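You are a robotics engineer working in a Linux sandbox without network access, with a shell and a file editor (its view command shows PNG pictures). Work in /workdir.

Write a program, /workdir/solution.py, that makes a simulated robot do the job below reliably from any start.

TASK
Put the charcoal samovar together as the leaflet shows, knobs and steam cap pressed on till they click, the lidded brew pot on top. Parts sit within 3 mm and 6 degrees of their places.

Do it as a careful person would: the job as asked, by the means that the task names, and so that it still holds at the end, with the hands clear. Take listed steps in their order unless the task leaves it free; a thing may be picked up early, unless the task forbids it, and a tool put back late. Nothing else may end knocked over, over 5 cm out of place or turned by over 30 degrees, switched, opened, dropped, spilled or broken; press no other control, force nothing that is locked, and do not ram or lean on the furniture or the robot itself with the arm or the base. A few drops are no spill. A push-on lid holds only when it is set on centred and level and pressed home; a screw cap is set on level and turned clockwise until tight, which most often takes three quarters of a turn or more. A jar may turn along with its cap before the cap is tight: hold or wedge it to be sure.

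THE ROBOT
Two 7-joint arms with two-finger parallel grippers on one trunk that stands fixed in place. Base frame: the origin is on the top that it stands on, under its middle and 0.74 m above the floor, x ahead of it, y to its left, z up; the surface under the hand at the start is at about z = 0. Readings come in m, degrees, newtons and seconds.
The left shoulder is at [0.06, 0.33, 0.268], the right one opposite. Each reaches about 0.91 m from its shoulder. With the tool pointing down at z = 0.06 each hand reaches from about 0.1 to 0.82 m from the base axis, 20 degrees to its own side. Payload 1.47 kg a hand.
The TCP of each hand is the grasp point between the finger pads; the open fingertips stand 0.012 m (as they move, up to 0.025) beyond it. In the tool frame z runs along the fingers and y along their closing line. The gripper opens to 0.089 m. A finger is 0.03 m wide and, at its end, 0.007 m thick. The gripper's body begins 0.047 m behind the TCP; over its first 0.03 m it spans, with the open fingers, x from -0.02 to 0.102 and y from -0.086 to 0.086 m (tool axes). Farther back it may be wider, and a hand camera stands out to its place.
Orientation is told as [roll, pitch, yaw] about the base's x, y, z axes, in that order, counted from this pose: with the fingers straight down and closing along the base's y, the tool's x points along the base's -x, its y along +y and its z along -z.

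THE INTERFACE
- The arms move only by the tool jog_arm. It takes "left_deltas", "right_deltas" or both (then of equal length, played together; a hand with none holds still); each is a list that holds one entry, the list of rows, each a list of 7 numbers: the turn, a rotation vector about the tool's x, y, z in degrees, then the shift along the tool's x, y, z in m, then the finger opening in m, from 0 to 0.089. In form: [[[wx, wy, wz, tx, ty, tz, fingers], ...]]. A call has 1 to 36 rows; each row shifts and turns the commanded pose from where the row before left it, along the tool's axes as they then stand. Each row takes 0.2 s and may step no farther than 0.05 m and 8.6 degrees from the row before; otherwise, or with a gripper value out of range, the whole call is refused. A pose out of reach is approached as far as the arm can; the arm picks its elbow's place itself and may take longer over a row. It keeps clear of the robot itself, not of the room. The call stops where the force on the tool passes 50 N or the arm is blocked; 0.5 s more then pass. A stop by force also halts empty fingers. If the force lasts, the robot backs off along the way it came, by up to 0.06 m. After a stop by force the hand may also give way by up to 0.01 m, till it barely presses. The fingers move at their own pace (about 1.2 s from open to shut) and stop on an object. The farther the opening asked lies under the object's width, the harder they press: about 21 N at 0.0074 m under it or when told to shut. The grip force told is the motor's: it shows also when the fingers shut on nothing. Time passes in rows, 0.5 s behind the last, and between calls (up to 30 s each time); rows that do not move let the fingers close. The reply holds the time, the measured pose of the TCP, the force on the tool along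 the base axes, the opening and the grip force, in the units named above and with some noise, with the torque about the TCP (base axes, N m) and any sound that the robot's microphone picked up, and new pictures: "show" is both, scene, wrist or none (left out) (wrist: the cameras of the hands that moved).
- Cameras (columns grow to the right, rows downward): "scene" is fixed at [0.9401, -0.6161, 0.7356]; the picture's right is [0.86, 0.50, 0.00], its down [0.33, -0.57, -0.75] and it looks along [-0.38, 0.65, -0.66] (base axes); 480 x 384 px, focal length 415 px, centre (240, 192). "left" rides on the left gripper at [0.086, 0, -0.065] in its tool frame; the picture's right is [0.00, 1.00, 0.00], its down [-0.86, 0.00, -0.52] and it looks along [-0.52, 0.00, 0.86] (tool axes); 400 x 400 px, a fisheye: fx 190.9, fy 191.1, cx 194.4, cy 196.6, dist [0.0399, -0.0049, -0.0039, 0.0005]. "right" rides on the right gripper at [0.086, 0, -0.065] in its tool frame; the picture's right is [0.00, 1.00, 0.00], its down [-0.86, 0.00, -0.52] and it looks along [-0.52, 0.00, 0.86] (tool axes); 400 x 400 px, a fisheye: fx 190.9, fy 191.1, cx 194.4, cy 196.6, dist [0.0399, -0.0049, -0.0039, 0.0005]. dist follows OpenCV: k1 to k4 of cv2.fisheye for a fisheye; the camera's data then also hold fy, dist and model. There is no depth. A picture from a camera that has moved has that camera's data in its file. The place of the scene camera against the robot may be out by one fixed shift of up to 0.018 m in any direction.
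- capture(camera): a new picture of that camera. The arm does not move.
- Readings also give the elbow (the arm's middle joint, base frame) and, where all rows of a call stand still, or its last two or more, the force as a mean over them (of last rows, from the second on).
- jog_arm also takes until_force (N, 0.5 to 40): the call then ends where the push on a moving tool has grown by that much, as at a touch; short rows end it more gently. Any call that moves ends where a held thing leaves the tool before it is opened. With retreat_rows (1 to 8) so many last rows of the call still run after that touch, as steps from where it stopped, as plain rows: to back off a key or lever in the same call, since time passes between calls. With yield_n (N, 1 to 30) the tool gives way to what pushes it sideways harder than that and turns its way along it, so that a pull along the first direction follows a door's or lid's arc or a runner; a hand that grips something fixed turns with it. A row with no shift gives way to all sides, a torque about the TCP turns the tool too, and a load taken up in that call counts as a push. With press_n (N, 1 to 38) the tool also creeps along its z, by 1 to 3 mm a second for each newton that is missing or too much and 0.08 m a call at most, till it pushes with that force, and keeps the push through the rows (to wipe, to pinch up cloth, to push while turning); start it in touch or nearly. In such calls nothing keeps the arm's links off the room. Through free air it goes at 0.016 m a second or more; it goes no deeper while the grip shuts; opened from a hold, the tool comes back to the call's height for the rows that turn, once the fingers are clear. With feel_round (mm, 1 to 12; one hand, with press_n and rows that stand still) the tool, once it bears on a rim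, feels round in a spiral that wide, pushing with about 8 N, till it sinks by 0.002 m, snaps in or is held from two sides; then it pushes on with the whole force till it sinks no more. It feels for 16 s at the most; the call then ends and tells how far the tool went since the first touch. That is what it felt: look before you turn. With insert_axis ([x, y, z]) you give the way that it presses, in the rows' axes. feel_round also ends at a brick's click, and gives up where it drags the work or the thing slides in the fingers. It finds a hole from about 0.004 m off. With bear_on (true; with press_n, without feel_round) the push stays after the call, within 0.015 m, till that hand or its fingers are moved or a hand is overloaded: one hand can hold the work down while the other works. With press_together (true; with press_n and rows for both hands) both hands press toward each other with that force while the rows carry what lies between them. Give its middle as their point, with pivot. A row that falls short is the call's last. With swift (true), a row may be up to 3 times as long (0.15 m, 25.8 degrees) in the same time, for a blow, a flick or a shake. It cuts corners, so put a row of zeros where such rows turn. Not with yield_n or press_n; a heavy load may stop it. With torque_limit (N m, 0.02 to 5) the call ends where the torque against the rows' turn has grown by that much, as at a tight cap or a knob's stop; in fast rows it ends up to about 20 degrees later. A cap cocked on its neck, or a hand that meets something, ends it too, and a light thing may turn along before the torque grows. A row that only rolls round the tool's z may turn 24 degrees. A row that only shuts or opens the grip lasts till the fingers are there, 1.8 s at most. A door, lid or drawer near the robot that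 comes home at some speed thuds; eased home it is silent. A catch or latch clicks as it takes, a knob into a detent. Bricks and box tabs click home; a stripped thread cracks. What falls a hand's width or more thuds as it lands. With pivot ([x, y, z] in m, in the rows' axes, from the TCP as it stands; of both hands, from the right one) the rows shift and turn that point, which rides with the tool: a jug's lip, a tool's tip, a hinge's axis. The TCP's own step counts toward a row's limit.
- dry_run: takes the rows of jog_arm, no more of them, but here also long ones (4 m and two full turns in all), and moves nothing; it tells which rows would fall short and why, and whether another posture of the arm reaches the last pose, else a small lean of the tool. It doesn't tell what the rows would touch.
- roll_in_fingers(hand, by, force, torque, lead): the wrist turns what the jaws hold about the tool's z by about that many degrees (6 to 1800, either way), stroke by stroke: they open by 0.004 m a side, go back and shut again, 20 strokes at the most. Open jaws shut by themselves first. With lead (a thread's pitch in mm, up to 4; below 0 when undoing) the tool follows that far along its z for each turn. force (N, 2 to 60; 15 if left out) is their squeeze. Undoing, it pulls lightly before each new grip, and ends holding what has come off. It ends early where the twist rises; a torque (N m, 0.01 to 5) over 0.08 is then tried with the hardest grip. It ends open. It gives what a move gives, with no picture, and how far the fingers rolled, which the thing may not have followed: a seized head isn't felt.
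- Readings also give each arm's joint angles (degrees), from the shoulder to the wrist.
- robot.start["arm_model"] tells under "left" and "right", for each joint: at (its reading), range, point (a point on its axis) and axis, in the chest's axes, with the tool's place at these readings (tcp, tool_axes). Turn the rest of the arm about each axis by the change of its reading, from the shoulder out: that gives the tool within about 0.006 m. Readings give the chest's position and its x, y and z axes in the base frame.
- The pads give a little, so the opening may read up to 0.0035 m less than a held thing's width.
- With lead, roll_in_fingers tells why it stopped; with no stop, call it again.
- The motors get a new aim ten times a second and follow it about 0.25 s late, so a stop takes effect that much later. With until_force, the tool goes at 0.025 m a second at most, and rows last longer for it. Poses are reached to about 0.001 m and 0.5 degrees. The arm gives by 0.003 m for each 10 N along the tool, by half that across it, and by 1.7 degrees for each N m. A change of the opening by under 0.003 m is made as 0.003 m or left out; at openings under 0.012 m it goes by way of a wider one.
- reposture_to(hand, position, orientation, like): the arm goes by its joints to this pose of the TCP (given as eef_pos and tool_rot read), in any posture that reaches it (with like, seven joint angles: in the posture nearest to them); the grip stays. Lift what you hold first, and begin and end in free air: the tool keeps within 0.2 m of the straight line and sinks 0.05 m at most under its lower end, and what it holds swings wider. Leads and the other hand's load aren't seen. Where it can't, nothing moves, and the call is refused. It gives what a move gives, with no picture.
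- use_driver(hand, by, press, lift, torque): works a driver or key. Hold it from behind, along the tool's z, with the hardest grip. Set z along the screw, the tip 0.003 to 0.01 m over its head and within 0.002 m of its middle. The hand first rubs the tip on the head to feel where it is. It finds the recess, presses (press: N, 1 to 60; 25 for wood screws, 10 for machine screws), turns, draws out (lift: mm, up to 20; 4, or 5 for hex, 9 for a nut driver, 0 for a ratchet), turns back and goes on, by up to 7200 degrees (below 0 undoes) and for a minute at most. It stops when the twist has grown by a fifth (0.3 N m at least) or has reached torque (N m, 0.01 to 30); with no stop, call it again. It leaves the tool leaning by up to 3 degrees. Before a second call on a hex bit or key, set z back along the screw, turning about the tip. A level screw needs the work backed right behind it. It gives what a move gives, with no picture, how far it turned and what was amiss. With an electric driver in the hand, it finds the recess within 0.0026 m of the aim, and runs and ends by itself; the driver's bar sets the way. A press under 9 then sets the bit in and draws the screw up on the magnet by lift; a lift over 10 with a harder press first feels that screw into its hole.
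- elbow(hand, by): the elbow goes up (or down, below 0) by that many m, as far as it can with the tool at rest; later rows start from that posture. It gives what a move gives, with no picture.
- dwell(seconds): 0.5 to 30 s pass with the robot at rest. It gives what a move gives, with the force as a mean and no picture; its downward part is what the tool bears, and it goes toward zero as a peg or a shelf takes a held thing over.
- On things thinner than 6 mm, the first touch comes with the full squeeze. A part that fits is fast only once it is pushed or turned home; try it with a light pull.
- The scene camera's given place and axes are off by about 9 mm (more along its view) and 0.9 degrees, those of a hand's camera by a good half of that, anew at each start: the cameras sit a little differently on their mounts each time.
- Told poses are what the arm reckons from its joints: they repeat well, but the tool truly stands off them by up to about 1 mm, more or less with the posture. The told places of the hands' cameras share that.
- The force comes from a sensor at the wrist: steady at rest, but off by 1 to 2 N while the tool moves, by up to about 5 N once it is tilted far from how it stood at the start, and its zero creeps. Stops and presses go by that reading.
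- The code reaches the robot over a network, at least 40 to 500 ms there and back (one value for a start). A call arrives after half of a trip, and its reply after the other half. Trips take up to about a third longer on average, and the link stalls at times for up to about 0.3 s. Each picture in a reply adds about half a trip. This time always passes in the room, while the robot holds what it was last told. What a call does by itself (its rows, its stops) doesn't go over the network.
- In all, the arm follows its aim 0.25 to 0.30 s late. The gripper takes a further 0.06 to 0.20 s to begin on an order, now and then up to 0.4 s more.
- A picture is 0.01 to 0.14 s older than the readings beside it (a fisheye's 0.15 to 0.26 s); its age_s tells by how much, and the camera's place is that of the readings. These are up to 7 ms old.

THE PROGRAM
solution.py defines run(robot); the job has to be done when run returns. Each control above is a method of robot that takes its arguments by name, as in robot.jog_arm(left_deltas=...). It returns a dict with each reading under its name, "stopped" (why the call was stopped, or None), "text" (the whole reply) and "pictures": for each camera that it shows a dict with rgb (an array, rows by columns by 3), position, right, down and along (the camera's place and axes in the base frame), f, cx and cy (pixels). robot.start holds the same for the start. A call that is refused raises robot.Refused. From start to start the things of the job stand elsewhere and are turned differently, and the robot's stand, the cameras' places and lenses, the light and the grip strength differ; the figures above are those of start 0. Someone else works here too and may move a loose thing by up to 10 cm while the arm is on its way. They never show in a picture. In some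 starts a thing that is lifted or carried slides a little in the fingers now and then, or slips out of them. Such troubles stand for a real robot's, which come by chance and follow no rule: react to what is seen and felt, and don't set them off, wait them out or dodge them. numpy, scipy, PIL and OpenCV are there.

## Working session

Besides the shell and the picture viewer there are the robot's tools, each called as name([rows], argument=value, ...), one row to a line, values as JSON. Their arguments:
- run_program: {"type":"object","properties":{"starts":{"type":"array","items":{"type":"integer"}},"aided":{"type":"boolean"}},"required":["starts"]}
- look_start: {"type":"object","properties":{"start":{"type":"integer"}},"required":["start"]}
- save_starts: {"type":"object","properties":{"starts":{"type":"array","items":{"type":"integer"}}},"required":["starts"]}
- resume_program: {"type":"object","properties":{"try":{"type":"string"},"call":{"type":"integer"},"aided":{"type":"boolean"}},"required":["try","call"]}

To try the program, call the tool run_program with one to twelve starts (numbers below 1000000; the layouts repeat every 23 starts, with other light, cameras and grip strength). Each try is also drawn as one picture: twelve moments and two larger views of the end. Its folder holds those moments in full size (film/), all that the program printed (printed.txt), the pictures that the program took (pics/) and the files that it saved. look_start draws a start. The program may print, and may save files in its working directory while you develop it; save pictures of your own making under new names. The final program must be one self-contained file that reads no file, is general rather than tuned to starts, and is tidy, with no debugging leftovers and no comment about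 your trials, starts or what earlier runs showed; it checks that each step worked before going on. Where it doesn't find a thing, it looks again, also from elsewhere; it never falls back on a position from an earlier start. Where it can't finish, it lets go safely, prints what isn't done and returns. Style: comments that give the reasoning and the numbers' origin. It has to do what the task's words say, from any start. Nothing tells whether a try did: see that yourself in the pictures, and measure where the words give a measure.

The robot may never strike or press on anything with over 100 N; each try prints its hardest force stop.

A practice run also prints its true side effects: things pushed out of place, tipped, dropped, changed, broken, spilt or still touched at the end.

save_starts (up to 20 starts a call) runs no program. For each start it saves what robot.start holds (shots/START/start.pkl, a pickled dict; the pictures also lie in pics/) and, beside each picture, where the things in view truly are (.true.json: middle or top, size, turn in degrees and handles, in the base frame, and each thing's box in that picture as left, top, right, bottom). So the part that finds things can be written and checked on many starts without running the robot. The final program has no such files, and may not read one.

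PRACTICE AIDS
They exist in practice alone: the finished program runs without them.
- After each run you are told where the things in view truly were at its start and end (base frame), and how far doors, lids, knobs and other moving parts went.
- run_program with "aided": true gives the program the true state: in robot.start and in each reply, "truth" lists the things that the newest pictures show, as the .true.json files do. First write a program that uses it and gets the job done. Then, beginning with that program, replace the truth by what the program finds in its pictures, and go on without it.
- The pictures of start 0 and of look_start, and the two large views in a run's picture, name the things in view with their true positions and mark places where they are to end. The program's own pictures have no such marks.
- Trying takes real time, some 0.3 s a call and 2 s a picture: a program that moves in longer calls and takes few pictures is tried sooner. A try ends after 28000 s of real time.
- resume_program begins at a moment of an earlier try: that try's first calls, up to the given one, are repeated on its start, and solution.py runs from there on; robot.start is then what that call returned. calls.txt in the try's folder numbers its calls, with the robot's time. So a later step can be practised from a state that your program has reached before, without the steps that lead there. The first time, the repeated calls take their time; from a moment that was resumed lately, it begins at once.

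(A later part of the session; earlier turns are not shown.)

```bash
cd /workdir && cat src/70_job.py
```

```text
# ---------------------------------------------------------------- the job

# The leaflet's steps in their order. Each part has its place on a base (mm, in the base's frame), is free of the
# others when entry mm above it, and finds its way in from about play mm off.
Step = namedtuple('Step', 'kind base place entry play')
STEPS = [Step(kind, base, Pose(np.array(at) * MM, turn(X * 90 * (kind is GRIP))), entry * MM, play * MM)
         for kind, base, at, entry, play in [
             (GRIP, SAMOVAR, (88, 0, 125.6), 13, 2), (GRIP, SAMOVAR, (-88, 0, 125.6), 13, 2),
             (KEY, SAMOVAR, (0, -88, 72.5), 18, 2.5), (FLUE, SAMOVAR, (0, 0, 66.4), 15, 3), (LID, SAMOVAR, (0, 0, 143), 43, 3),
             (CAP, LID, (0, 40, 13.5), 8, 1.5), (KNOB, LID, (40, 0, 14), 7.5, 1.5), (KNOB, LID, (-40, 0, 14), 7.5, 1.5),
             (CROWN, LID, (0, 0, 32), 11, 2.5), (POT, CROWN, (0, 0, 24), 10, 2.5), (POT_LID, POT, (0, 0, 45), 7, 2)]]
PRESSED = CAP, KNOB
SEARCH_ORDER = LID, FLUE, POT, CROWN, POT_LID, KEY, GRIP, KNOB, CAP  # large and plain ones first

SEEN = 0.35  # a thing that is there has about 0.6 of its edges borne out, one that is not about 0.2
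TOUCH = 3    # N, just over the noise of the force reading while the tool moves
BUMP = 7     # N, on ways that should be free
REGRASP = 1  # the cost of having to put a part down and take it anew


class Job:
    """Finds the things, and takes the steps one by one, each till it is seen or felt to have worked."""

    def __init__(self, robot):
        self.link, self.scene = Link(robot), Scene()
        self.arms = [Arm(self.link, name) for name in ('left', 'right')]
        self.surveys = 0

    def seat_of(self, step):
        base = next(thing for thing in [self.scene.samovar] + self.scene.placed if thing.kind is step.base)
        return base.pose @ step.place

    # ------------------------------------------------------------ getting about

    def go(self, arm, goal, opening):
        up, down, joints = plan_route(self.scene, arm, goal, opening)
        if arm.off(up) > 1.5:
            arm.move(up, 0.015 if arm.load else 0.03)
        if not arm.load:
            arm.set_opening(opening)
        arm.swing_to(down, joints)
        arm.creep(goal, 0.01, BUMP)

    def park(self, arms):
        for arm in arms:
            if not arm.parked:
                self.go(arm, arm.berth, WIDE)

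    def travel(self, arm, goal, opening=WIDE):
        """Only one arm is over the table at a time."""
        self.park([other for other in self.arms if other is not arm])
        self.go(arm, goal, opening)

    # ------------------------------------------------------------ looking

    def look_at(self, target, distance, count, elevations, subject=None, arms=None):
        """Pictures of the target from several sides, by an empty hand: best the one that is out, else the nearer."""
        arms = sorted((arm for arm in arms or self.arms if not arm.load),
                      key=lambda arm: np.linalg.norm(arm.chain.shoulder - target) + 0.1 * arm.parked)
        for arm in arms:
            poses = viewpoints(self.scene, arm, target, distance, count, elevations, subject)
            if len(poses) >= (2 if arm is arms[-1] else count):
                views = []
                for pose in poses:
                    self.travel(arm, pose)
                    views.append(arm.look())
                return views
        raise Trouble('no hand finds room to look from')

    def survey(self, arm):
        """Pictures of that arm's half of the table; each survey is taken from other places."""
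        self.surveys += 1
        shift = 0.06 * heading(110 * self.surveys) * (self.surveys > 2)
        return self.look_at(np.array([0.52, arm.chain.side * 0.27, 0]) + shift, 0.325, 6, (63, 75), arms=[arm])

    def calibrate(self, arm):
        """Finds the samovar and corrects the mount of that hand's camera on it. Gives a survey by that hand."""
        for _ in range(3):
            arm.camera.mount = Pose()
            wide = self.survey(arm)
            body = find_standing(BODY, [Evidence(view, []) for view in wide], (0.3, -0.3), (0.8, 0.3), 0.02, [0])
            self.scene.samovar = self.scene.samovar or Thing(SAMOVAR, body.pose)
            self.scene.move_samovar(Pose(body.pose.p, self.scene.samovar.pose.R))
            near = self.look_at(body.pose.p + 0.11 * Z, 0.2, 5, (50, 75), self.scene.samovar, [arm])
            samovar = find_samovar(SAMOVAR, near, [], body.pose.p, calibrate=True)
            samovar = fit(samovar, near + wide, [], level(0.003, 2), (4, 3, 2, 2, 1.5, 1.5), calibrate=True)
            if min(support(samovar, [view], [])[0] for view in near) > SEEN and self.bears_out(samovar, near, []) > 0.45:
                self.scene.move_samovar(samovar.pose)
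                return wide
        raise Trouble('the samovar is not found')

    def take_bearings(self):
        scene = self.scene
        views = [view for arm in self.arms for view in self.calibrate(arm)]
        evidence = [Evidence(view, scene.things()) for view in views]
        scene.leaflet = find_leaflet(evidence, scene.things())
        for e in evidence:
            e.explain(scene.leaflet)
        scene.boards = find_boards(evidence, scene.things())
        scene.fixtures = find_fixtures(scene.boards, views, scene.things())
        self.find_parts(evidence)

    def find_parts(self, evidence):
        """Looks for all parts that are not accounted for."""
        scene = self.scene
        missing = Counter(step.kind for step in STEPS) - Counter(part.kind for part in scene.placed + scene.loose)
        for kind in sorted(missing.elements(), key=SEARCH_ORDER.index):
            if part := find_part(kind, evidence, scene.things(), scene.ground):
                scene.loose.append(part)
                for e in evidence:
                    e.explain(part)

    def review(self):
        """Finds the samovar anew, and all that lies on the table."""
        scene = self.scene
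        scene.loose = [part for part in scene.loose if part.aloft]
        views = [view for arm in self.arms for view in self.survey(arm)]
        self.refind_samovar()
        self.find_parts([Evidence(view, scene.things()) for view in views])

    @staticmethod
    def bears_out(samovar, views, others):
        """The support for the samovar's place and, by its fittings, for its turn; 1 if too little of it shows.
        The thin fittings blur more than the rest and get about 0.75 of its support."""
        parts = (samovar, others, 1), (Thing(FITTINGS, samovar.pose), others + [samovar], 0.75)
        shares = [(*support(thing, views, hiders), usual) for thing, hiders, usual in parts]
        return min([1] + [share / usual for share, length, usual in shares if length > 150])

    def track_samovar(self, views, others):
        """Follows small shifts of the samovar, which slides at a light push. Tells if it is still there."""
        samovar = fit(self.scene.assembly, views, others, level(0.003, 2), (6, 4, 3, 2, 1.5))
        if self.bears_out(samovar, views, others) < SEEN:
            return False
        self.scene.move_samovar(samovar.pose)
        return True

    def refind_samovar(self):
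        scene = self.scene
        for distance in (0.28, 0.34):
            views = self.look_at(scene.samovar.pose.p + Z * scene.top / 2, distance, 3, (58, 70), scene.samovar)
            others = scene.things(scene.samovar, *scene.placed)
            samovar = find_samovar(scene.whole, views, others, scene.samovar.pose.p)
            if self.bears_out(samovar, views, others) > SEEN:
                return scene.move_samovar(samovar.pose)
        raise Trouble('the samovar is not found again')

    def seek(self, kind, near, views, ruled_out):
        """A part of that kind that is not known yet: in these views, else on a new survey of the nearer half of the
        table, else of both. Till all is seen, a doubtful find does not count."""
        scene = self.scene
        arms = sorted(self.arms, key=lambda arm: np.linalg.norm(arm.chain.shoulder - near))
        for arm, least in zip([None] + arms, (0.8, 0.75, 0.4)):
            views = views + self.survey(arm) if arm else views
            evidence = [Evidence(view, scene.things()) for view in views]
            if views and (part := find_part(kind, evidence, scene.things(), scene.ground, ruled_out, least)):
                scene.loose.append(part)
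                return part
        raise Trouble(f'the {kind.name} is not found')

    def locate(self, kind, near):
        """The loose part of that kind which is nearest to a place, as close pictures show it."""
        scene, ruled_out = self.scene, []
        known = [part for part in scene.loose if part.kind is kind]
        part = min(known, key=lambda p: np.linalg.norm(p.middle - near)) if known else self.seek(kind, near, [], [])
        while True:
            views = self.look_at(part.middle, 0.13 + kind.radius, 3, (58, 45, 72), part)
            found, value = examine(part, views, scene.things(part), scene.ground)
            if value > SEEN:
                part.pose = found.pose
                return part
            scene.loose.remove(part)
            ruled_out.append(part.middle)
            if len(ruled_out) > 3:
                raise Surprise(f'the {kind.name} is not where it seemed to be')
            part = self.seek(kind, part.middle, views, ruled_out)

    def check_load(self, arm, view, lifted=True):
        held, share = find_load(arm.held, view, self.scene.things(), lifted)
        if share > 0.7 * SEEN:
            arm.load = Thing(held.kind, view.tool.inv @ held.pose)

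    # ------------------------------------------------------------ taking and putting

    def take(self, part, plan):
        arm, grasp, others = plan.arm, plan.grasp, self.scene.things(part)
        tool = part.pose @ grasp.pose
        self.travel(arm, tool.shifted(-HOVER * tool.axis), plan.opening)
        view = arm.look()
        seen = fit(part, [view], others, level(0.0015, 2), (3, 2, 1.5))
        share, length = support(seen, [view], others)
        if length > 20 and share < 0.7 * SEEN:
            raise Trouble(f'the {part.kind.name} has moved')
        part.pose = seen.pose
        tool = part.pose @ grasp.pose
        arm.settle(tool.shifted(-HOVER * tool.axis), 1.5)
        try:
            arm.creep(tool, 0.005, 5)
            arm.settle(tool, 0.7)
            arm.set_opening(0)
            if abs(arm.width - grasp.width) > 0.0035:
                raise Trouble(f'the fingers did not close on the {part.kind.name} as they should')
        except Trouble:
            arm.let_go(plan.opening)
            raise
        # The pads have drawn the part to their middle; across them it is where it lay.
        load = grasp.pose.inv.shifted((tool.p - arm.pose.p) @ tool.R * (1, 0, 1))
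        arm.load, arm.load_width, arm.taken_at = Thing(part.kind, load), arm.width, arm.pose
        self.scene.loose.remove(part)
        self.check_load(arm, arm.look(), lifted=False)
        arm.move(arm.pose.shifted(Z * LIFT), 0.008)

    def release(self, arm, opening):
        part = arm.held
        self.scene.loose.append(part)
        arm.let_go(opening)
        return part

    @staticmethod
    def aim(arm, destination, now=None):
        """The tool's pose and the opening for putting the load there, as it now sits in the fingers."""
        placing = destination.best(arm, arm.grasp, now=now)
        if not placing:
            raise Trouble(f'the {arm.load.kind.name} cannot be put down the way it is held')
        return placing.pose @ arm.grasp.pose, placing.opening

    def put_aside(self, arm, destination):
        tool, _ = self.aim(arm, destination)
        self.travel(arm, tool.shifted(Z * (destination.rise + 0.01)))
        self.check_load(arm, arm.look())
        tool, opening = self.aim(arm, destination, arm.pose)
        arm.settle(tool.shifted(Z * destination.rise), 1.5)
        arm.move(tool.shifted(-Z * 0.008), 0.002, TOUCH)
        self.release(arm, opening)

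    def line_up(self, arm, step):
        """Brings the load close over its seat, guided by pictures that show both. Gives the aim."""
        scene, tool = self.scene, None

        def aim(now):
            destination = onto(scene, arm.load, self.seat_of(step))
            return *self.aim(arm, destination, now), destination.rise

        for _ in range(4):
            tool, _, rise = aim(tool)
            self.travel(arm, tool.shifted(Z * rise))
            view = arm.look()
            self.check_load(arm, view)
            if not self.track_samovar([view], [arm.held]):
                self.refind_samovar()
                continue
            tool = aim(tool)[0]
            arm.creep(tool.shifted(Z * rise), 0.01, BUMP)
            arm.creep(tool.shifted(Z * (step.entry + 0.006)), 0.004, TOUCH + 1)
            view = arm.look()
            self.check_load(arm, view)
            if self.track_samovar([view], [arm.held]):
                return aim(tool)[:2]
        raise Trouble(f'the {step.kind.name} could not be lined up')

    def feel_in(self, arm, tool, step):
        """Lowers the load till it is home, with the tool at that pose. Where it lands on a rim, it hops round
        the aim: feeling sideways would drag the samovar along. 8 N is the most that does not slide a part, and bends
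        the arm by up to 5 mm. A part that has clicked is not lifted again, as it would take the lid along."""
        for hop in [0 * X] + [ring * step.play * heading(yaw + 30 * ring) for ring in (1, 2) for yaw in range(0, 360, 60)]:
            over = tool.shifted(hop + Z * (step.entry + 0.004))
            if hop.any():
                arm.move(Pose(at_height(arm.pose.p, over.p[2]), over.R), 0.005)
            arm.settle(over, 0.4)
            for force in (TOUCH, 8, 8):
                arm.move(tool.shifted(hop - Z * 0.008), 0.002, force)
                gap = arm.pose.p[2] - tool.p[2]
                if gap < -0.006:
                    raise Trouble(f'the {step.kind.name} met no seat')
                if gap < 0.0025:
                    return
                if gap > step.entry - 0.003 and not self.link.clicked:
                    break
            if self.link.clicked:
                return
        raise Trouble(f'the {step.kind.name} does not go in')

    def sits(self, part, step):
        """The task allows 3 mm and 6 degrees; the rest is for the error of the measurement. A part that is still to be
        pressed home only has to be on its pin."""
        shift, tilt = difference(part, self.seat_of(step))
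        return shift < 0.005 and tilt < 20 if step.kind in PRESSED else shift < 0.0025 and tilt < 4.5

    def confirm(self, part, step):
        scene, kind = self.scene, step.kind
        views = self.look_at(part.middle, 0.13 + kind.radius, 2 + (kind is LID), (45, 58, 35), part)
        if not self.track_samovar(views, [part]):
            self.refind_samovar()
        others = scene.things(part)
        found = fit(Thing(kind, self.seat_of(step)), views, others, loose(0.002, 3), (5, 4, 3, 2, 1.5))
        if kind is LID:
            found = fit(with_pins_found(found, views, others), views, others, loose(0.001, 2), (2, 1.5))
        if support(found, views, others)[0] < SEEN or not self.sits(found, step):
            raise Trouble(f'the {kind.name} does not sit right')
        part.pose = found.pose

    def press(self, part, step):
        """A part slides in the fingers long before it clicks, so it is pressed with the shut fingertips. Such a fit
        may take about 35 N; the robot stops by itself at 50."""
        part.pose = self.seat_of(step)
        arm, tool = plan_press(self.scene, self.arms, part)
        self.travel(arm, tool.shifted(Z * 0.015), 0)
        arm.settle(tool.shifted(Z * 0.015), 0.7)
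        felt = arm.move(tool.shifted(-Z * 0.005), 0.002, TOUCH) and arm.pose.p[2] > tool.p[2] - 0.003
        if felt and not self.link.clicked:
            arm.press_down(42)
        arm.move(tool.shifted(Z * 0.02), 0.005)
        if not (felt or self.link.clicked):
            raise Trouble(f'the {part.kind.name} is not felt on its seat')

    # ------------------------------------------------------------ one step

    def best_move(self, part, seat, detours=True):
        """The cost of the best move that takes the part to its seat or to where it is better to take, its plan, and
        that resting place. A detour that does not right the part is judged together with the move after it."""
        scene, best = self.scene, (np.inf, None, None)
        ready = part.kind in (GRIP, KEY) or not part.tipped
        if plan := ready and plan_move(scene, self.arms, part, onto(scene, part, seat)):
            best = plan.cost, plan, None
        for rest, rights_it in resting_places(scene, self.arms, part, seat.p) if best[0] > 2 * REGRASP else ():
            if plan := (rights_it or detours) and plan_move(scene, self.arms, part, rest, best[0] - REGRASP):
                cost = plan.cost + REGRASP
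                if not rights_it:
                    lying, part.pose = part.pose, plan.placing.pose
                    cost += min(self.best_move(part, seat, False)[0], 20)
                    part.pose = lying
                best = min(best, (cost, plan, rest), key=lambda move: move[0])
        return best

    def choose(self, part, step):
        """What to move, how, and where to unless it is the seat: the part, or else a neighbour that is in the way."""
        scene, seat = self.scene, self.seat_of(step)
        _, plan, rest = self.best_move(part, seat)
        if plan:
            return part, plan, rest
        for other in [other for other in scene.loose if other is not part and span(other.middle, part.middle) < 0.13]:
            scene.loose.remove(other)
            in_the_way = self.best_move(part, seat)[1]
            scene.loose.append(other)
            if in_the_way:
                other = self.locate(other.kind, other.middle)
                for rest, _ in resting_places(scene, self.arms, other, seat.p):
                    if plan := plan_move(scene, self.arms, other, rest):
                        return other, plan, rest
        raise Trouble(f'no hand can get at the {part.kind.name}')

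    def advance(self, step):
        """Moves one part, and gives it if it has come to its place."""
        part = self.locate(step.kind, self.seat_of(step).p)
        if not self.sits(part, step):
            part, plan, destination = self.choose(part, step)
            self.take(part, plan)
            if destination:
                return self.put_aside(plan.arm, destination)
            tool, opening = self.line_up(plan.arm, step)
            self.feel_in(plan.arm, tool, step)
            part = self.release(plan.arm, opening)
            if step.kind not in PRESSED:
                self.confirm(part, step)
        if step.kind in PRESSED and not self.link.clicked:
            self.press(part, step)
        return part

    def free_hands(self):
        """A part that was lost is looked for under the hand. One that is still held is put down on a board, or failing
        that where it was taken."""
        scene = self.scene
        for arm in self.arms:
            if arm.load and not arm.gripping:
                part, seat, arm.load = arm.held, self.seat_of(STEPS[len(scene.placed)]), None
                fallen = part.pose.shifted(-Z * (part.cloud[:, 2] - scene.ground(part.cloud)).min())
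                scene.loose.append(Thing(part.kind, seat if span(part.middle, seat.p) < 0.015 else fallen))
            if arm.load:
                places = resting_places(scene, [arm], arm.held, scene.samovar.pose.p)
                if destination := next((place for place, _ in places if place.best(arm, arm.grasp)), None):
                    self.put_aside(arm, destination)
                else:
                    self.travel(arm, arm.taken_at.shifted(Z * LIFT))
                    arm.move(arm.taken_at, 0.002, TOUCH)
                    self.release(arm, min(arm.load_width + 0.01, WIDE))

    def do(self, step):
        """After a surprise, and after every third other trouble, the whole table is looked over."""
        scene, doubts = self.scene, 0
        self.link.clicked = False
        for _ in range(20):
            try:
                self.free_hands()
                if doubts >= 3:
                    doubts = 0
                    self.review()
                if part := self.advance(step):
                    break
            except Trouble as trouble:
                print(f'Trying again: {trouble}.')
                doubts += 3 if isinstance(trouble, Surprise) else 1
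        else:
            raise Trouble(f'the {step.kind.name} could not be put in its place')
        if step.kind in PRESSED and not self.link.clicked:
            print(f'The {step.kind.name} was pressed hard, but no click was heard.')
        # A seated part is level at its seat's height; its place and turn count as they were seen.
        seat = self.seat_of(step)
        yaw = (bearing(seat.R.T @ part.pose.R[:, 0]) + 90) % 180 - 90 if step.kind.period else 0
        part.pose = Pose(at_height(part.middle, seat.p[2]), turn(Z * yaw) @ seat.R)
        scene.loose.remove(part)
        scene.set_placed(scene.placed + [part])


def run(robot):
    job = Job(robot)
    try:
        job.take_bearings()
        for step in STEPS:
            job.do(step)
    except Trouble as trouble:
        print(f'Giving up: {trouble}. Not in place:', ', '.join(step.kind.name for step in STEPS[len(job.scene.placed):]))
    try:
        job.free_hands()
        job.park(job.arms)
    except Trouble as trouble:
        print(f'The hands are not clear: {trouble}.')
```

```bash
cd /workdir && cat src/10_geometry.py src/20_hand.py src/30_things.py
```

```text
from collections import Counter, namedtuple
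from copy import copy
from functools import cache, cached_property
from itertools import pairwise, product

import cv2
import numpy as np
from scipy import ndimage
from scipy.spatial import KDTree
from scipy.spatial.transform import Rotation

MM = 0.001
X, Y, Z = np.eye(3)


# ---------------------------------------------------------------- geometry

def unit(v):
    return v / np.maximum(np.linalg.norm(v, axis=-1, keepdims=True), 1e-12)


def turn(vector):
    """Rotation matrix of a rotation vector in degrees."""
    return cv2.Rodrigues(np.radians(np.asarray(vector, float)))[0]


def turn_of(matrix):
    """Rotation vector, in degrees, of a rotation matrix."""
    return Rotation.from_matrix(matrix).as_rotvec(degrees=True)


def angle(a, b):
    return np.degrees(np.arccos(np.clip(unit(a) @ unit(b), -1, 1)))


def span(a, b):
    """The distance between points as seen from above."""
    return np.linalg.norm((a - b)[..., :2], axis=-1)


def heading(degrees):
    return turn(Z * degrees) @ X


def bearing(v):
    return np.degrees(np.arctan2(v[1], v[0]))


def swing(a, b):
    """The shortest rotation that takes direction a to direction b."""
    axis = np.cross(a, b)
    if np.linalg.norm(axis) < 1e-9:
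        axis = np.cross(a, X if abs(a[0]) < 0.9 else Y)
    return turn(unit(axis) * angle(a, b))


class Pose:
    """A rigid placement: rotation R, then shift p."""

    def __init__(self, p=(0, 0, 0), R=np.eye(3)):
        self.p, self.R = np.array(p, float), np.array(R, float)

    def __matmul__(self, other):
        return Pose(self(other.p), self.R @ other.R)

    def __call__(self, points):
        return np.asarray(points, float) @ self.R.T + self.p

    @property
    def inv(self):
        return Pose(-self.p @ self.R, self.R.T)

    @property
    def axis(self):
        return self.R[:, 2]

    def shifted(self, by):
        return Pose(self.p + by, self.R)

    def nudged(self, step, about=(0, 0, 0)):
        """Shifted by step[:3] and turned by step[3:], in the outer frame's axes, about a point of its own."""
        R = turn(step[3:]) @ self.R
        return Pose(self(about) + step[:3] - R @ about, R)


# ---------------------------------------------------------------- solid models

WOOD, BRASS, BLACK, BROWN, COPPER, WHITE, BLUE, TIN, FLOOR = range(9)


class Lathe:
    """A solid of revolution. The profile is (radius, height) in mm, counterclockwise round the material;
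    a third entry changes the material from that corner on."""

    def __init__(self, material, profile, at=(0, 0, 0), axis=Z):
        self.frame = Pose(np.array(at) * MM, swing(Z, unit(np.array(axis, float))))
        self.corners = np.array([c[:2] for c in profile]) * MM
        self.materials = []
        for corner in profile[:-1]:
            material = corner[2] if len(corner) > 2 else material
            self.materials.append(material)

    def moved(self, pose):
        lathe = copy(self)
        lathe.frame = pose @ self.frame
        return lathe


class Prism:
    """A convex quadrangle (x, z in mm) drawn out from y0 to y1, then turned by R."""

    def __init__(self, material, polygon, y0, y1, R=np.eye(3)):
        self.material = material
        self.ends = [np.array([(x, y, z) for x, z in polygon]) * MM @ R.T for y in (y0, y1)]
        along = unit(self.ends[1][0] - self.ends[0][0])
        sides = unit(np.cross(along, np.roll(self.ends[0], -1, 0) - self.ends[0]))
        sides *= np.sign(((self.ends[0] - self.ends[0].mean(0)) * sides).sum(1))[:, None]
        self.normals = np.vstack([sides, -along, along])
        self.offsets = (self.normals * np.vstack([self.ends[0], self.ends[0][0], self.ends[1][0]])).sum(1)
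        near, far = self.ends
        self.faces = [(near[k - 1], near[k], far[k], far[k - 1]) for k in (1, 2, 3, 0)] + self.ends


def rod(material, radius, start, end):
    axis = np.subtract(end, start)
    length = np.linalg.norm(axis)
    return Lathe(material, [(0, 0), (radius, 0), (radius, length), (0, length)], start, axis)


def block(material, low, high):
    return Prism(material, [(low[0], low[2]), (high[0], low[2]), (high[0], high[2]), (low[0], high[2])],
                 low[1], high[1])


def spread(length, spacing, least=1):
    """Evenly spaced fractions of a line, none at its ends."""
    n = max(least, int(length / spacing + 0.37))
    return (np.arange(n) + 0.5) / n


class Shape:
    """A union of lathes and prisms that can tell its edges from a viewpoint and be hit by rays."""

    def __init__(self, pieces, spacing=1.5):
        self.pieces, self.spacing = pieces, spacing * MM
        self.prisms = [p for p in pieces if isinstance(p, Prism)]
        cones, rims = [], []
        for lathe in pieces:
            if isinstance(lathe, Lathe):
                self._add_lathe(lathe, cones, rims)
        for prism in self.prisms:
            self._add_prism(prism, rims)
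        self.origins = np.array([c[0].p for c in cones]).reshape(-1, 3)
        self.frames = np.array([c[0].R for c in cones]).reshape(-1, 3, 3)
        self.starts, self.ends, self.slopes = (np.array([c[k] for c in cones]).reshape(-1, 2) for k in (1, 2, 3))
        self.materials = np.array([c[4] for c in cones] + [p.material for p in self.prisms])
        self.rims = [np.concatenate(column) for column in zip(*rims)]
        runs = [spread(np.linalg.norm(c[2] - c[1]), self.spacing) for c in cones]
        self.limb_cone = np.repeat(np.arange(len(cones)), [len(r) for r in runs]).astype(int)
        self.limb_run = np.concatenate(runs + [[]])

    def _add_lathe(self, lathe, cones, rims):
        steps = unit(np.diff(lathe.corners, axis=0))
        slopes = np.column_stack([steps[:, 1], -steps[:, 0]])
        for k, material in enumerate(lathe.materials):
            cones.append((lathe.frame, lathe.corners[k], lathe.corners[k + 1], slopes[k], material))
            r, z = lathe.corners[k]
            if r > 0:
                phi = 2 * np.pi * spread(2 * np.pi * r, self.spacing, 12)
                out = np.column_stack([np.cos(phi), np.sin(phi), 0 * phi]) @ lathe.frame.R.T
                axis = lathe.frame.axis
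                sharp = slopes[k] @ slopes[k - 1] < 0.8 or material != lathe.materials[k - 1]
                rims.append((lathe.frame.p + r * out + z * axis, np.cross(axis, out),
                             *(s[0] * out + s[1] * axis for s in (slopes[k - 1], slopes[k])),
                             np.full(len(phi), sharp)))

    def _add_prism(self, prism, rims):
        n = len(prism.ends[0])
        for k in range(n):
            lines = [(prism.ends[0][k], prism.ends[1][k], (k - 1) % n)]
            lines += [(prism.ends[e][k], prism.ends[e][(k + 1) % n], n + e) for e in (0, 1)]
            for a, b, other in lines:
                run = spread(np.linalg.norm(b - a), self.spacing)[:, None]
                ones = np.ones_like(run)
                rims.append((a + run * (b - a), ones * unit(b - a), ones * prism.normals[k],
                             ones * prism.normals[other], np.full(len(run), True)))

    def edges(self, eye):
        """Points, tangents and validity of all creases and contours, hidden ones included."""
        points, tangents, first, second, sharp = self.rims
        front = [((eye - points) * normal).sum(1) > 0 for normal in (first, second)]
        found = [(points, tangents, (front[0] != front[1]) | (sharp & front[0]))]
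        # On a cone the contour lies at the two azimuths where the normal is square to the line of sight.
        local = np.einsum('sij,si->sj', self.frames, eye - self.origins)
        cosine = (((self.slopes * self.starts).sum(1) - self.slopes[:, 1] * local[:, 2])
                  / (self.slopes[:, 0] * np.hypot(local[:, 0], local[:, 1]) + 1e-12))
        c = self.limb_cone
        step = (self.ends - self.starts)[c]
        place = self.starts[c] + self.limb_run[:, None] * step
        for side in (-1, 1):
            phi = np.arctan2(local[:, 1], local[:, 0]) + side * np.arccos(np.clip(cosine, -1, 1))
            out = (self.frames[:, :, 0] * np.cos(phi)[:, None] + self.frames[:, :, 1] * np.sin(phi)[:, None])[c]
            axis = self.frames[c, :, 2]
            found.append((self.origins[c] + place[:, :1] * out + place[:, 1:] * axis,
                          unit(step[:, :1] * out + step[:, 1:] * axis), np.abs(cosine[c]) < 1))
        return [np.concatenate(column) for column in zip(*found)]

    def cast(self, eye, rays):
        """Distance to the first hit of each ray from the eye (inf for a miss), and the material there."""
        hits = []
        if len(self.origins):
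            axes, off = self.frames[:, :, 2], eye - self.origins
            z0, dz = (off * axes).sum(1), rays @ axes.T
            a, b, c = 1 - dz * dz, rays @ off.T - z0 * dz, (off * off).sum(1) - z0 * z0
            nr, nz = self.slopes.T
            rest = (self.slopes * self.starts).sum(1) - nz * z0
            qa, qb = nr * nr * a - (nz * dz) ** 2, nr * nr * b + rest * nz * dz
            root = np.sqrt(np.maximum(qb * qb - qa * (nr * nr * c - rest * rest), 0))
            t = (-qb + np.array([-1, 1])[:, None, None] * root) / np.where(np.abs(qa) < 1e-14, 1e-14, qa)
            dr = np.sqrt(np.maximum((a * t + 2 * b) * t + c, 0)) - self.starts[:, 0]
            dh = z0 + t * dz - self.starts[:, 1]
            run = nr * dh - nz * dr
            good = (t > 0) & (np.abs(nr * dr + nz * dh) < 1e-6) & (run >= 0)
            good &= run <= np.linalg.norm(self.ends - self.starts, axis=1)
            hits.append(np.where(good, t, np.inf).min(0))
        for prism in self.prisms:
            speed = rays @ prism.normals.T + 1e-15
            t = (prism.offsets - prism.normals @ eye) / speed
            enter, leave = np.where(speed < 0, t, 0).max(1), np.where(speed > 0, t, np.inf).min(1)
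            hits.append(np.where((enter < leave) & (enter > 0), enter, np.inf)[:, None])
        hits = np.hstack(hits)
        distance = hits.min(1)
        return distance, np.where(np.isfinite(distance), self.materials[hits.argmin(1)], -1)

    def skin(self, spacing):
        """Points about that far apart on all faces, with their normals, areas and materials."""
        patches = []
        for origin, frame, start, end, slope, material in zip(self.origins, self.frames, self.starts, self.ends,
                                                              self.slopes, self.materials):
            length = np.linalg.norm(end - start)
            runs = spread(length, spacing)
            for k, (r, z) in enumerate(start + runs[:, None] * (end - start)):
                phi = 2 * np.pi * (spread(2 * np.pi * r, spacing, 4) + 0.382 * (k + len(patches)))
                out = np.column_stack([np.cos(phi), np.sin(phi), 0 * phi]) @ frame.T
                patches.append((origin + r * out + z * frame[:, 2], slope[0] * out + slope[1] * frame[:, 2],
                                2 * np.pi * r * length / len(runs), material))
        for prism in self.prisms:
            for (a, b, c, d), normal in zip(prism.faces, prism.normals):
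                u = spread(np.linalg.norm(b - a), spacing)[:, None, None]
                v = spread(np.linalg.norm(d - a), spacing)[None, :, None]
                points = ((1 - v) * (a + u * (b - a)) + v * (d + u * (c - d))).reshape(-1, 3)
                patches.append((points, np.tile(normal, (len(points), 1)),
                                np.linalg.norm(np.cross(c - a, d - b)) / 2, prism.material))
        counts = np.array([len(patch[0]) for patch in patches])
        points, normals, areas, materials = zip(*patches)
        return np.vstack(points), np.vstack(normals), np.repeat(areas / counts, counts), np.repeat(materials, counts)
# ---------------------------------------------------------------- the hand

WIDE = 0.089
LENS = Pose([0.086, 0, -0.065], turn(Y * -31.2) @ turn(Z * 90))  # the hand camera in the tool frame, as told


def tip_of(width):
    """How far the fingertips stand beyond the TCP; measured by touching the table at these openings."""
    return np.interp(width / MM, [0, 20, 30, 50, 70, 89], [24.2, 25, 24.8, 22.9, 18.8, 12.3]) * MM


def bar(start, end, half_thickness, half_depth, across):
    """A box (centre, axes, half sizes) that runs from start to end and is half_depth deep along across."""
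    start, end = np.array(start, float), np.array(end, float)
    along = unit(end - start)
    return ((start + end) / 2, np.column_stack([along, across, np.cross(along, across)]),
            (np.linalg.norm(end - start) / 2, half_depth, half_thickness))


class Hand:
    """The gripper, its camera and the wrist as boxes in the tool frame.
    The sizes (mm) were read off pictures that one hand took of the other. A load adds the box round it."""

    def __init__(self, width, load=None):
        gap, tip, swung = width / MM / 2, tip_of(width) / MM, (width / MM - 20) / 69
        knuckle = (55 + 24 * swung, -43 - 25 * swung)
        boxes = [bar((0, s * (gap + 3.7), tip), (0, s * (gap + 3.7), tip - 42), 3.7, 15.3, X) for s in (-1, 1)]
        for s in (-1, 1):
            root = (0, s * (gap + 10), tip - 44)
            boxes += [bar((0, s * (gap + 10), tip - 8), (0, s * (gap + 10), tip - 48), 5, 9, X),
                      bar(root, (0, s * (knuckle[0] + 4), knuckle[1] - 2), 9, 8, X),
                      bar((0, s * knuckle[0], knuckle[1] + 6), (0, s * 45, -88), 9, 7, X),
                      bar(root, (0, s * 19, -70), 8, 14, X)]
        boxes += [bar((2, 0, -46), (2, 0, -90), 52, 27, X), bar((0, 0, -90), (0, 0, -155), 49, 36, X),
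                  bar((-45, 0, -79), (-45, 0, -121), 17, 14, X), bar((85, 0, -67), (101, 0, -95), 16, 16, Y),
                  bar((34, 0, -123), (88, 0, -87), 7, 8, Y), bar((0, 8, -155), (0, 8, -180), 47, 39, X),
                  bar((0, 0, -180), (0, 0, -290), 42, 42, X)]
        if load:
            low, high = load.kind.low, load.kind.high
            boxes.append((load.pose((low + high) / 2) / MM, load.pose.R, (high - low) / 2 / MM))
        self.centres, self.axes, self.halves = (np.array(column, float) for column in zip(*boxes))
        self.centres *= MM
        self.halves *= MM
        self.stacked = self.axes.transpose(1, 0, 2).reshape(3, -1)
        self.offsets = np.einsum('bi,bij->bj', self.centres, self.axes)
        arms = np.array(list(product((-1, 1), repeat=3))) * self.halves[:, None]
        self.corners = (self.centres[:, None] + np.einsum('bij,bkj->bki', self.axes, arms)).reshape(-1, 3)
        self.low, self.high = self.corners.min(0), self.corners.max(0)

    def distance(self, points):
        """From each point to the nearest box."""
        local = self.stacked.T @ points.T - self.offsets.reshape(-1, 1)
        outside = np.maximum(np.abs(local) - self.halves.reshape(-1, 1), 0) ** 2
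        return np.sqrt((outside[::3] + outside[1::3] + outside[2::3]).min(0))

    def cast(self, eye, rays, grow=0.0007):
        """Distance along each ray to the hand; the camera's own housing is left out for an eye at the lens."""
        start = (eye @ self.stacked).reshape(-1, 3) - self.offsets
        slow = 1 / ((rays @ self.stacked).reshape(-1, *self.halves.shape) + 1e-15)
        middle, half = -start * slow, (self.halves + grow) * np.abs(slow)
        enter, leave = (middle - half).max(2), (middle + half).min(2)
        return np.where((enter < leave) & (enter > 0.025), enter, np.inf).min(1)


hand_at = cache(Hand)
# ---------------------------------------------------------------- the things of the job
# All sizes are in mm and were fitted to the edges in close pictures. A part's origin is the middle of its
# underside, with z up as it is to sit and x and y as the samovar's.

def sphere_points(n):
    z = 2 * (np.arange(n) + 0.5) / n - 1
    phi = np.arange(n) * np.pi * (3 - np.sqrt(5))
    return np.column_stack([np.sqrt(1 - z * z) * np.cos(phi), np.sqrt(1 - z * z) * np.sin(phi), z])


SIGHTS = sphere_points(200)


class Kind:
    """What all things of one kind share. period: the turn about z after which it looks the same, 0 if round.
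    reversible: it looks the same end over end. cloud: surface points to keep the hand off."""

    def __init__(self, name, pieces, spacing, period=0, reversible=False):
        self.name, self.period, self.reversible = name, period, reversible
        self.shape = Shape(pieces, spacing)
        self.cloud = np.vstack([self.shape.skin(2.5 * spacing * MM)[0], self.shape.rims[0][::2]])
        self.low, self.high = self.cloud.min(0), self.cloud.max(0)
        self.middle = Z * (self.low[2] + self.high[2]) / 2
        self.radius = np.linalg.norm(self.cloud - self.middle, axis=1).max()

    @cached_property
    def dots(self):
        """A few hundred surface points, their materials, and the area each shows to each of the SIGHTS."""
        points, normals, areas, materials = self.shape.skin(np.sqrt(self.shape.skin(self.radius)[2].sum() / 300))
        shown = []
        for sight in SIGHTS:
            eye = self.middle + sight
            reach = np.linalg.norm(points - eye, axis=1)
            first = self.shape.cast(eye, (points - eye) / reach[:, None])[0]
            shown.append(np.maximum(normals @ sight, 0) * areas * (first > reach - 0.0003))
        shown = np.array(shown, np.float32)
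        used = shown.max(0) > 0
        return points[used], materials[used], shown[:, used]


class Thing:
    """A thing of some kind where it is believed to be."""

    def __init__(self, kind, pose):
        self.kind, self.pose = kind, pose

    @property
    def middle(self):
        return self.pose(self.kind.middle)

    @property
    def cloud(self):
        return self.pose(self.kind.cloud)

    @property
    def tipped(self):
        return (abs(self.pose.axis[2]) if self.kind.reversible else self.pose.axis[2]) < 0.7

    @property
    def aloft(self):
        return self.cloud[:, 2].min() > 0.05

    def cast(self, eye, rays):
        """Distance to the first hit of each ray (inf for a miss), and the material there."""
        distance, material = np.full(len(rays), np.inf), np.full(len(rays), -1)
        off = self.middle - eye
        near = np.flatnonzero(off @ off - np.maximum(rays @ off, 0) ** 2 < (self.kind.radius + MM) ** 2)
        for batch in np.array_split(near, len(near) // 4000 + 1) if len(near) else ():
            distance[batch], material[batch] = self.kind.shape.cast(self.pose.inv(eye), rays[batch] @ self.pose.R)
        return distance, material


def samovar_body():
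    return [Lathe(BRASS, [(0, 18), (32, 18), (22, 32), (22, 52), (39.3, 62.6), (57.9, 87.3), (58.5, 109.5),
                          (57.2, 127.3), (50.5, 143), (52, 147), (52, 150), (46.6, 150, TIN), (52, 120), (49, 90),
                          (42, 66.4), (19.5, 66.4), (19.5, 81), (18.9, 81), (16.4, 73), (16.4, 66.4), (0, 66.4)])]


def samovar_fittings():
    """The square plate on its four feet, the tap at -y and the two forks with their notched seats."""
    pieces = [block(BRASS, (-47.4, -47.4, 13), (47.4, 47.4, 18.5)),
              Lathe(BRASS, [(0, 67), (9.75, 67), (9.75, 90), (6.5, 90), (5.7, 87.5, BLACK), (5.7, 70), (0, 70)],
                    (0, -88, 0)),
              rod(BRASS, 3.2, (0, -40, 73.5), (0, -81, 73.5)), rod(BRASS, 3.7, (0, -95, 80.4), (0, -109.7, 70.6)),
              rod(BRASS, 3.7, (0, -109.7, 70.6), (0, -110.6, 57))]
    pieces += [Lathe(BRASS, [(0, 0), (5.5, 0), (8, 4), (8, 9.5), (6.5, 13), (0, 13)], (x, y, 0))
               for x, y in product((-40, 40), repeat=2)]
    for R in (np.eye(3), turn(Z * 180)):
        for y in (-23.5, 23.5):
            pieces.append(rod(BRASS, 2.6, R @ (50, y, 120), R @ (95.2, y, 120)))
            pieces += [Prism(BRASS, [(88 + s * 3.5, 120), (88 + s * 7.9, 120), (88 + s * 7.9, 135), (88 + s * 3.5, 130)],
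                             y - 2, y + 2, R) for s in (-1, 1)]
    return pieces


def tube(material, inner, outer, low, high, at=(0, 0, 0), axis=Z):
    return Lathe(material, [(inner, low), (outer, low), (outer, high), (inner, high), (inner, low)], at, axis)


BODY = Kind('samovar body', samovar_body(), 2)
FITTINGS = Kind('foot, tap and forks', samovar_fittings(), 2)
SAMOVAR = Kind('samovar', samovar_body() + samovar_fittings(), 2, period=360)
GRIP = Kind('wooden grip', [
    Lathe(BRASS, [(0, -27.5), (3, -27.5), (3, -20, BROWN), (6, -20), (9, -15), (9, 15), (6, 20), (3, 20, BRASS),
                  (3, 27.5), (0, 27.5)])], 1.2, reversible=True)
KEY = Kind('tap key', [
    Lathe(BRASS, [(0, 0), (2.8, 0), (4.5, 2), (4.5, 17.5), (9, 17.5), (9, 20), (3.6, 22), (0, 22)]),
    *[tube(BRASS, 3.3, 6.9, -2.9, 2.9, (x, 0, 38.2 + z), Y) for x, z in ((9, 0), (-9, 0), (0, 8.2), (0, -8.2))]],
    1, period=180)
FLUE = Kind('flue', [
    Lathe(COPPER, [(12.8, 0), (14.8, 0), (16, 2), (16, 118), (14.8, 120), (12.8, 120, BLACK), (12.8, 0)])],
    2, reversible=True)
PINS = Kind('pins and vent', [rod(BRASS, 1.5, (40, 0, 14.5), (40, 0, 21)), rod(BRASS, 1.5, (-40, 0, 14.5), (-40, 0, 21)),
                              rod(BRASS, 3.4, (0, 40, 14.5), (0, 40, 21.2))], 0.8)
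LID = Kind('ring lid', [
    Lathe(BRASS, [(19, 0), (43, 0), (46, 7), (53, 7), (54, 8.5), (54, 10), (42.4, 14), (21.6, 17.6), (21.6, 32),
                  (16.5, 32), (16.5, 3.4), (19, 0)]), *PINS.shape.pieces], 1.5, period=360)
CAP = Kind('steam cap', [
    Lathe(BRASS, [(5, 0), (8.2, 0), (8.4, 14), (7.1, 16), (3, 17.7), (0, 17.7), (0, 10, BLACK), (5, 10), (5, 0)])], 0.8)
KNOB = Kind('lid knob', [
    Lathe(BLACK, [(3, 0), (7.8, 0), (8.4, 9), (9.4, 14.3), (9.2, 18.2), (7.9, 19.7), (3, 21), (0, 21), (0, 10), (3, 10),
                  (3, 0)])], 0.8)
CROWN = Kind('crown', [
    Lathe(BRASS, [(18.5, 0), (21.9, 0), (21.9, 5.6), (29, 23.3), (29, 34), (24.4, 34), (22.6, 30), (22.6, 24),
                  (16.5, 24), (16.5, 3), (18.5, 0)])], 1.5)
POT = Kind('brew pot', [
    Lathe(WHITE, [(0, 0), (21.2, 0), (22.5, 11.3), (26.6, 19.9), (28.9, 25.2, BLUE), (28.9, 33, WHITE), (28.6, 39.8),
                  (21.1, 52), (15.6, 52, BLACK), (15.6, 46), (24, 30), (15, 8), (0, 8)]),
    rod(WHITE, 5, (-24, 0, 20.4), (-39.6, 0, 31)), rod(WHITE, 3.3, (-39.6, 0, 31), (-47.9, 0, 50.2)),
    *[rod(WHITE, 2.9, (a[0], 0, a[1]), (b[0], 0, b[1]))
      for a, b in pairwise([(23, 44.6), (42.8, 45.2), (46.6, 32.8), (42.7, 25.9), (26, 21)])]], 1.5, period=360)
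POT_LID = Kind('pot lid', [
    Lathe(WHITE, [(0, 0), (13, 0), (15, 2), (15, 7), (20, 7), (20, 9), (12, 12), (5.5, 13.5, BLUE), (6.8, 16),
                  (6.8, 24.5), (4, 26), (0, 26)])], 1.2)

BOARD_HALF, BOARD_TOP = (120, 145), 10
BOARD = Kind('board', [block(WOOD, (-BOARD_HALF[0], -BOARD_HALF[1], 0), (*BOARD_HALF, BOARD_TOP))], 3, period=180)
BOARD.cloud = BOARD.shape.rims[0]  # its top counts as ground
FIXTURES = Kind('holders and rails', [
    tube(WOOD, 16.3, 21.3, 10, 22, (-70, 90, 0)), tube(WOOD, 4.8, 10, 10, 29, (70, 90, 0)),
    *[block(WOOD, (x - 2.6, -110, 10), (x + 2.6, -80.5, 15)) for x in (-62.5, -37.5, 37.5, 62.5)]], 2)
LEAFLET = Kind('leaflet', [
    block(WHITE, (-210, -96.5, 0), (210, 96.5, 1)),
    Prism(WHITE, [(-96.5, 0), (-93, 0), (34, 263), (31, 265)], -210, 210, turn(Z * 90))], 5, period=360)
LEAFLET.cloud = LEAFLET.cloud[LEAFLET.cloud[:, 2] > 0.025]  # parts may lie against its foot, where a touch is harmless
```

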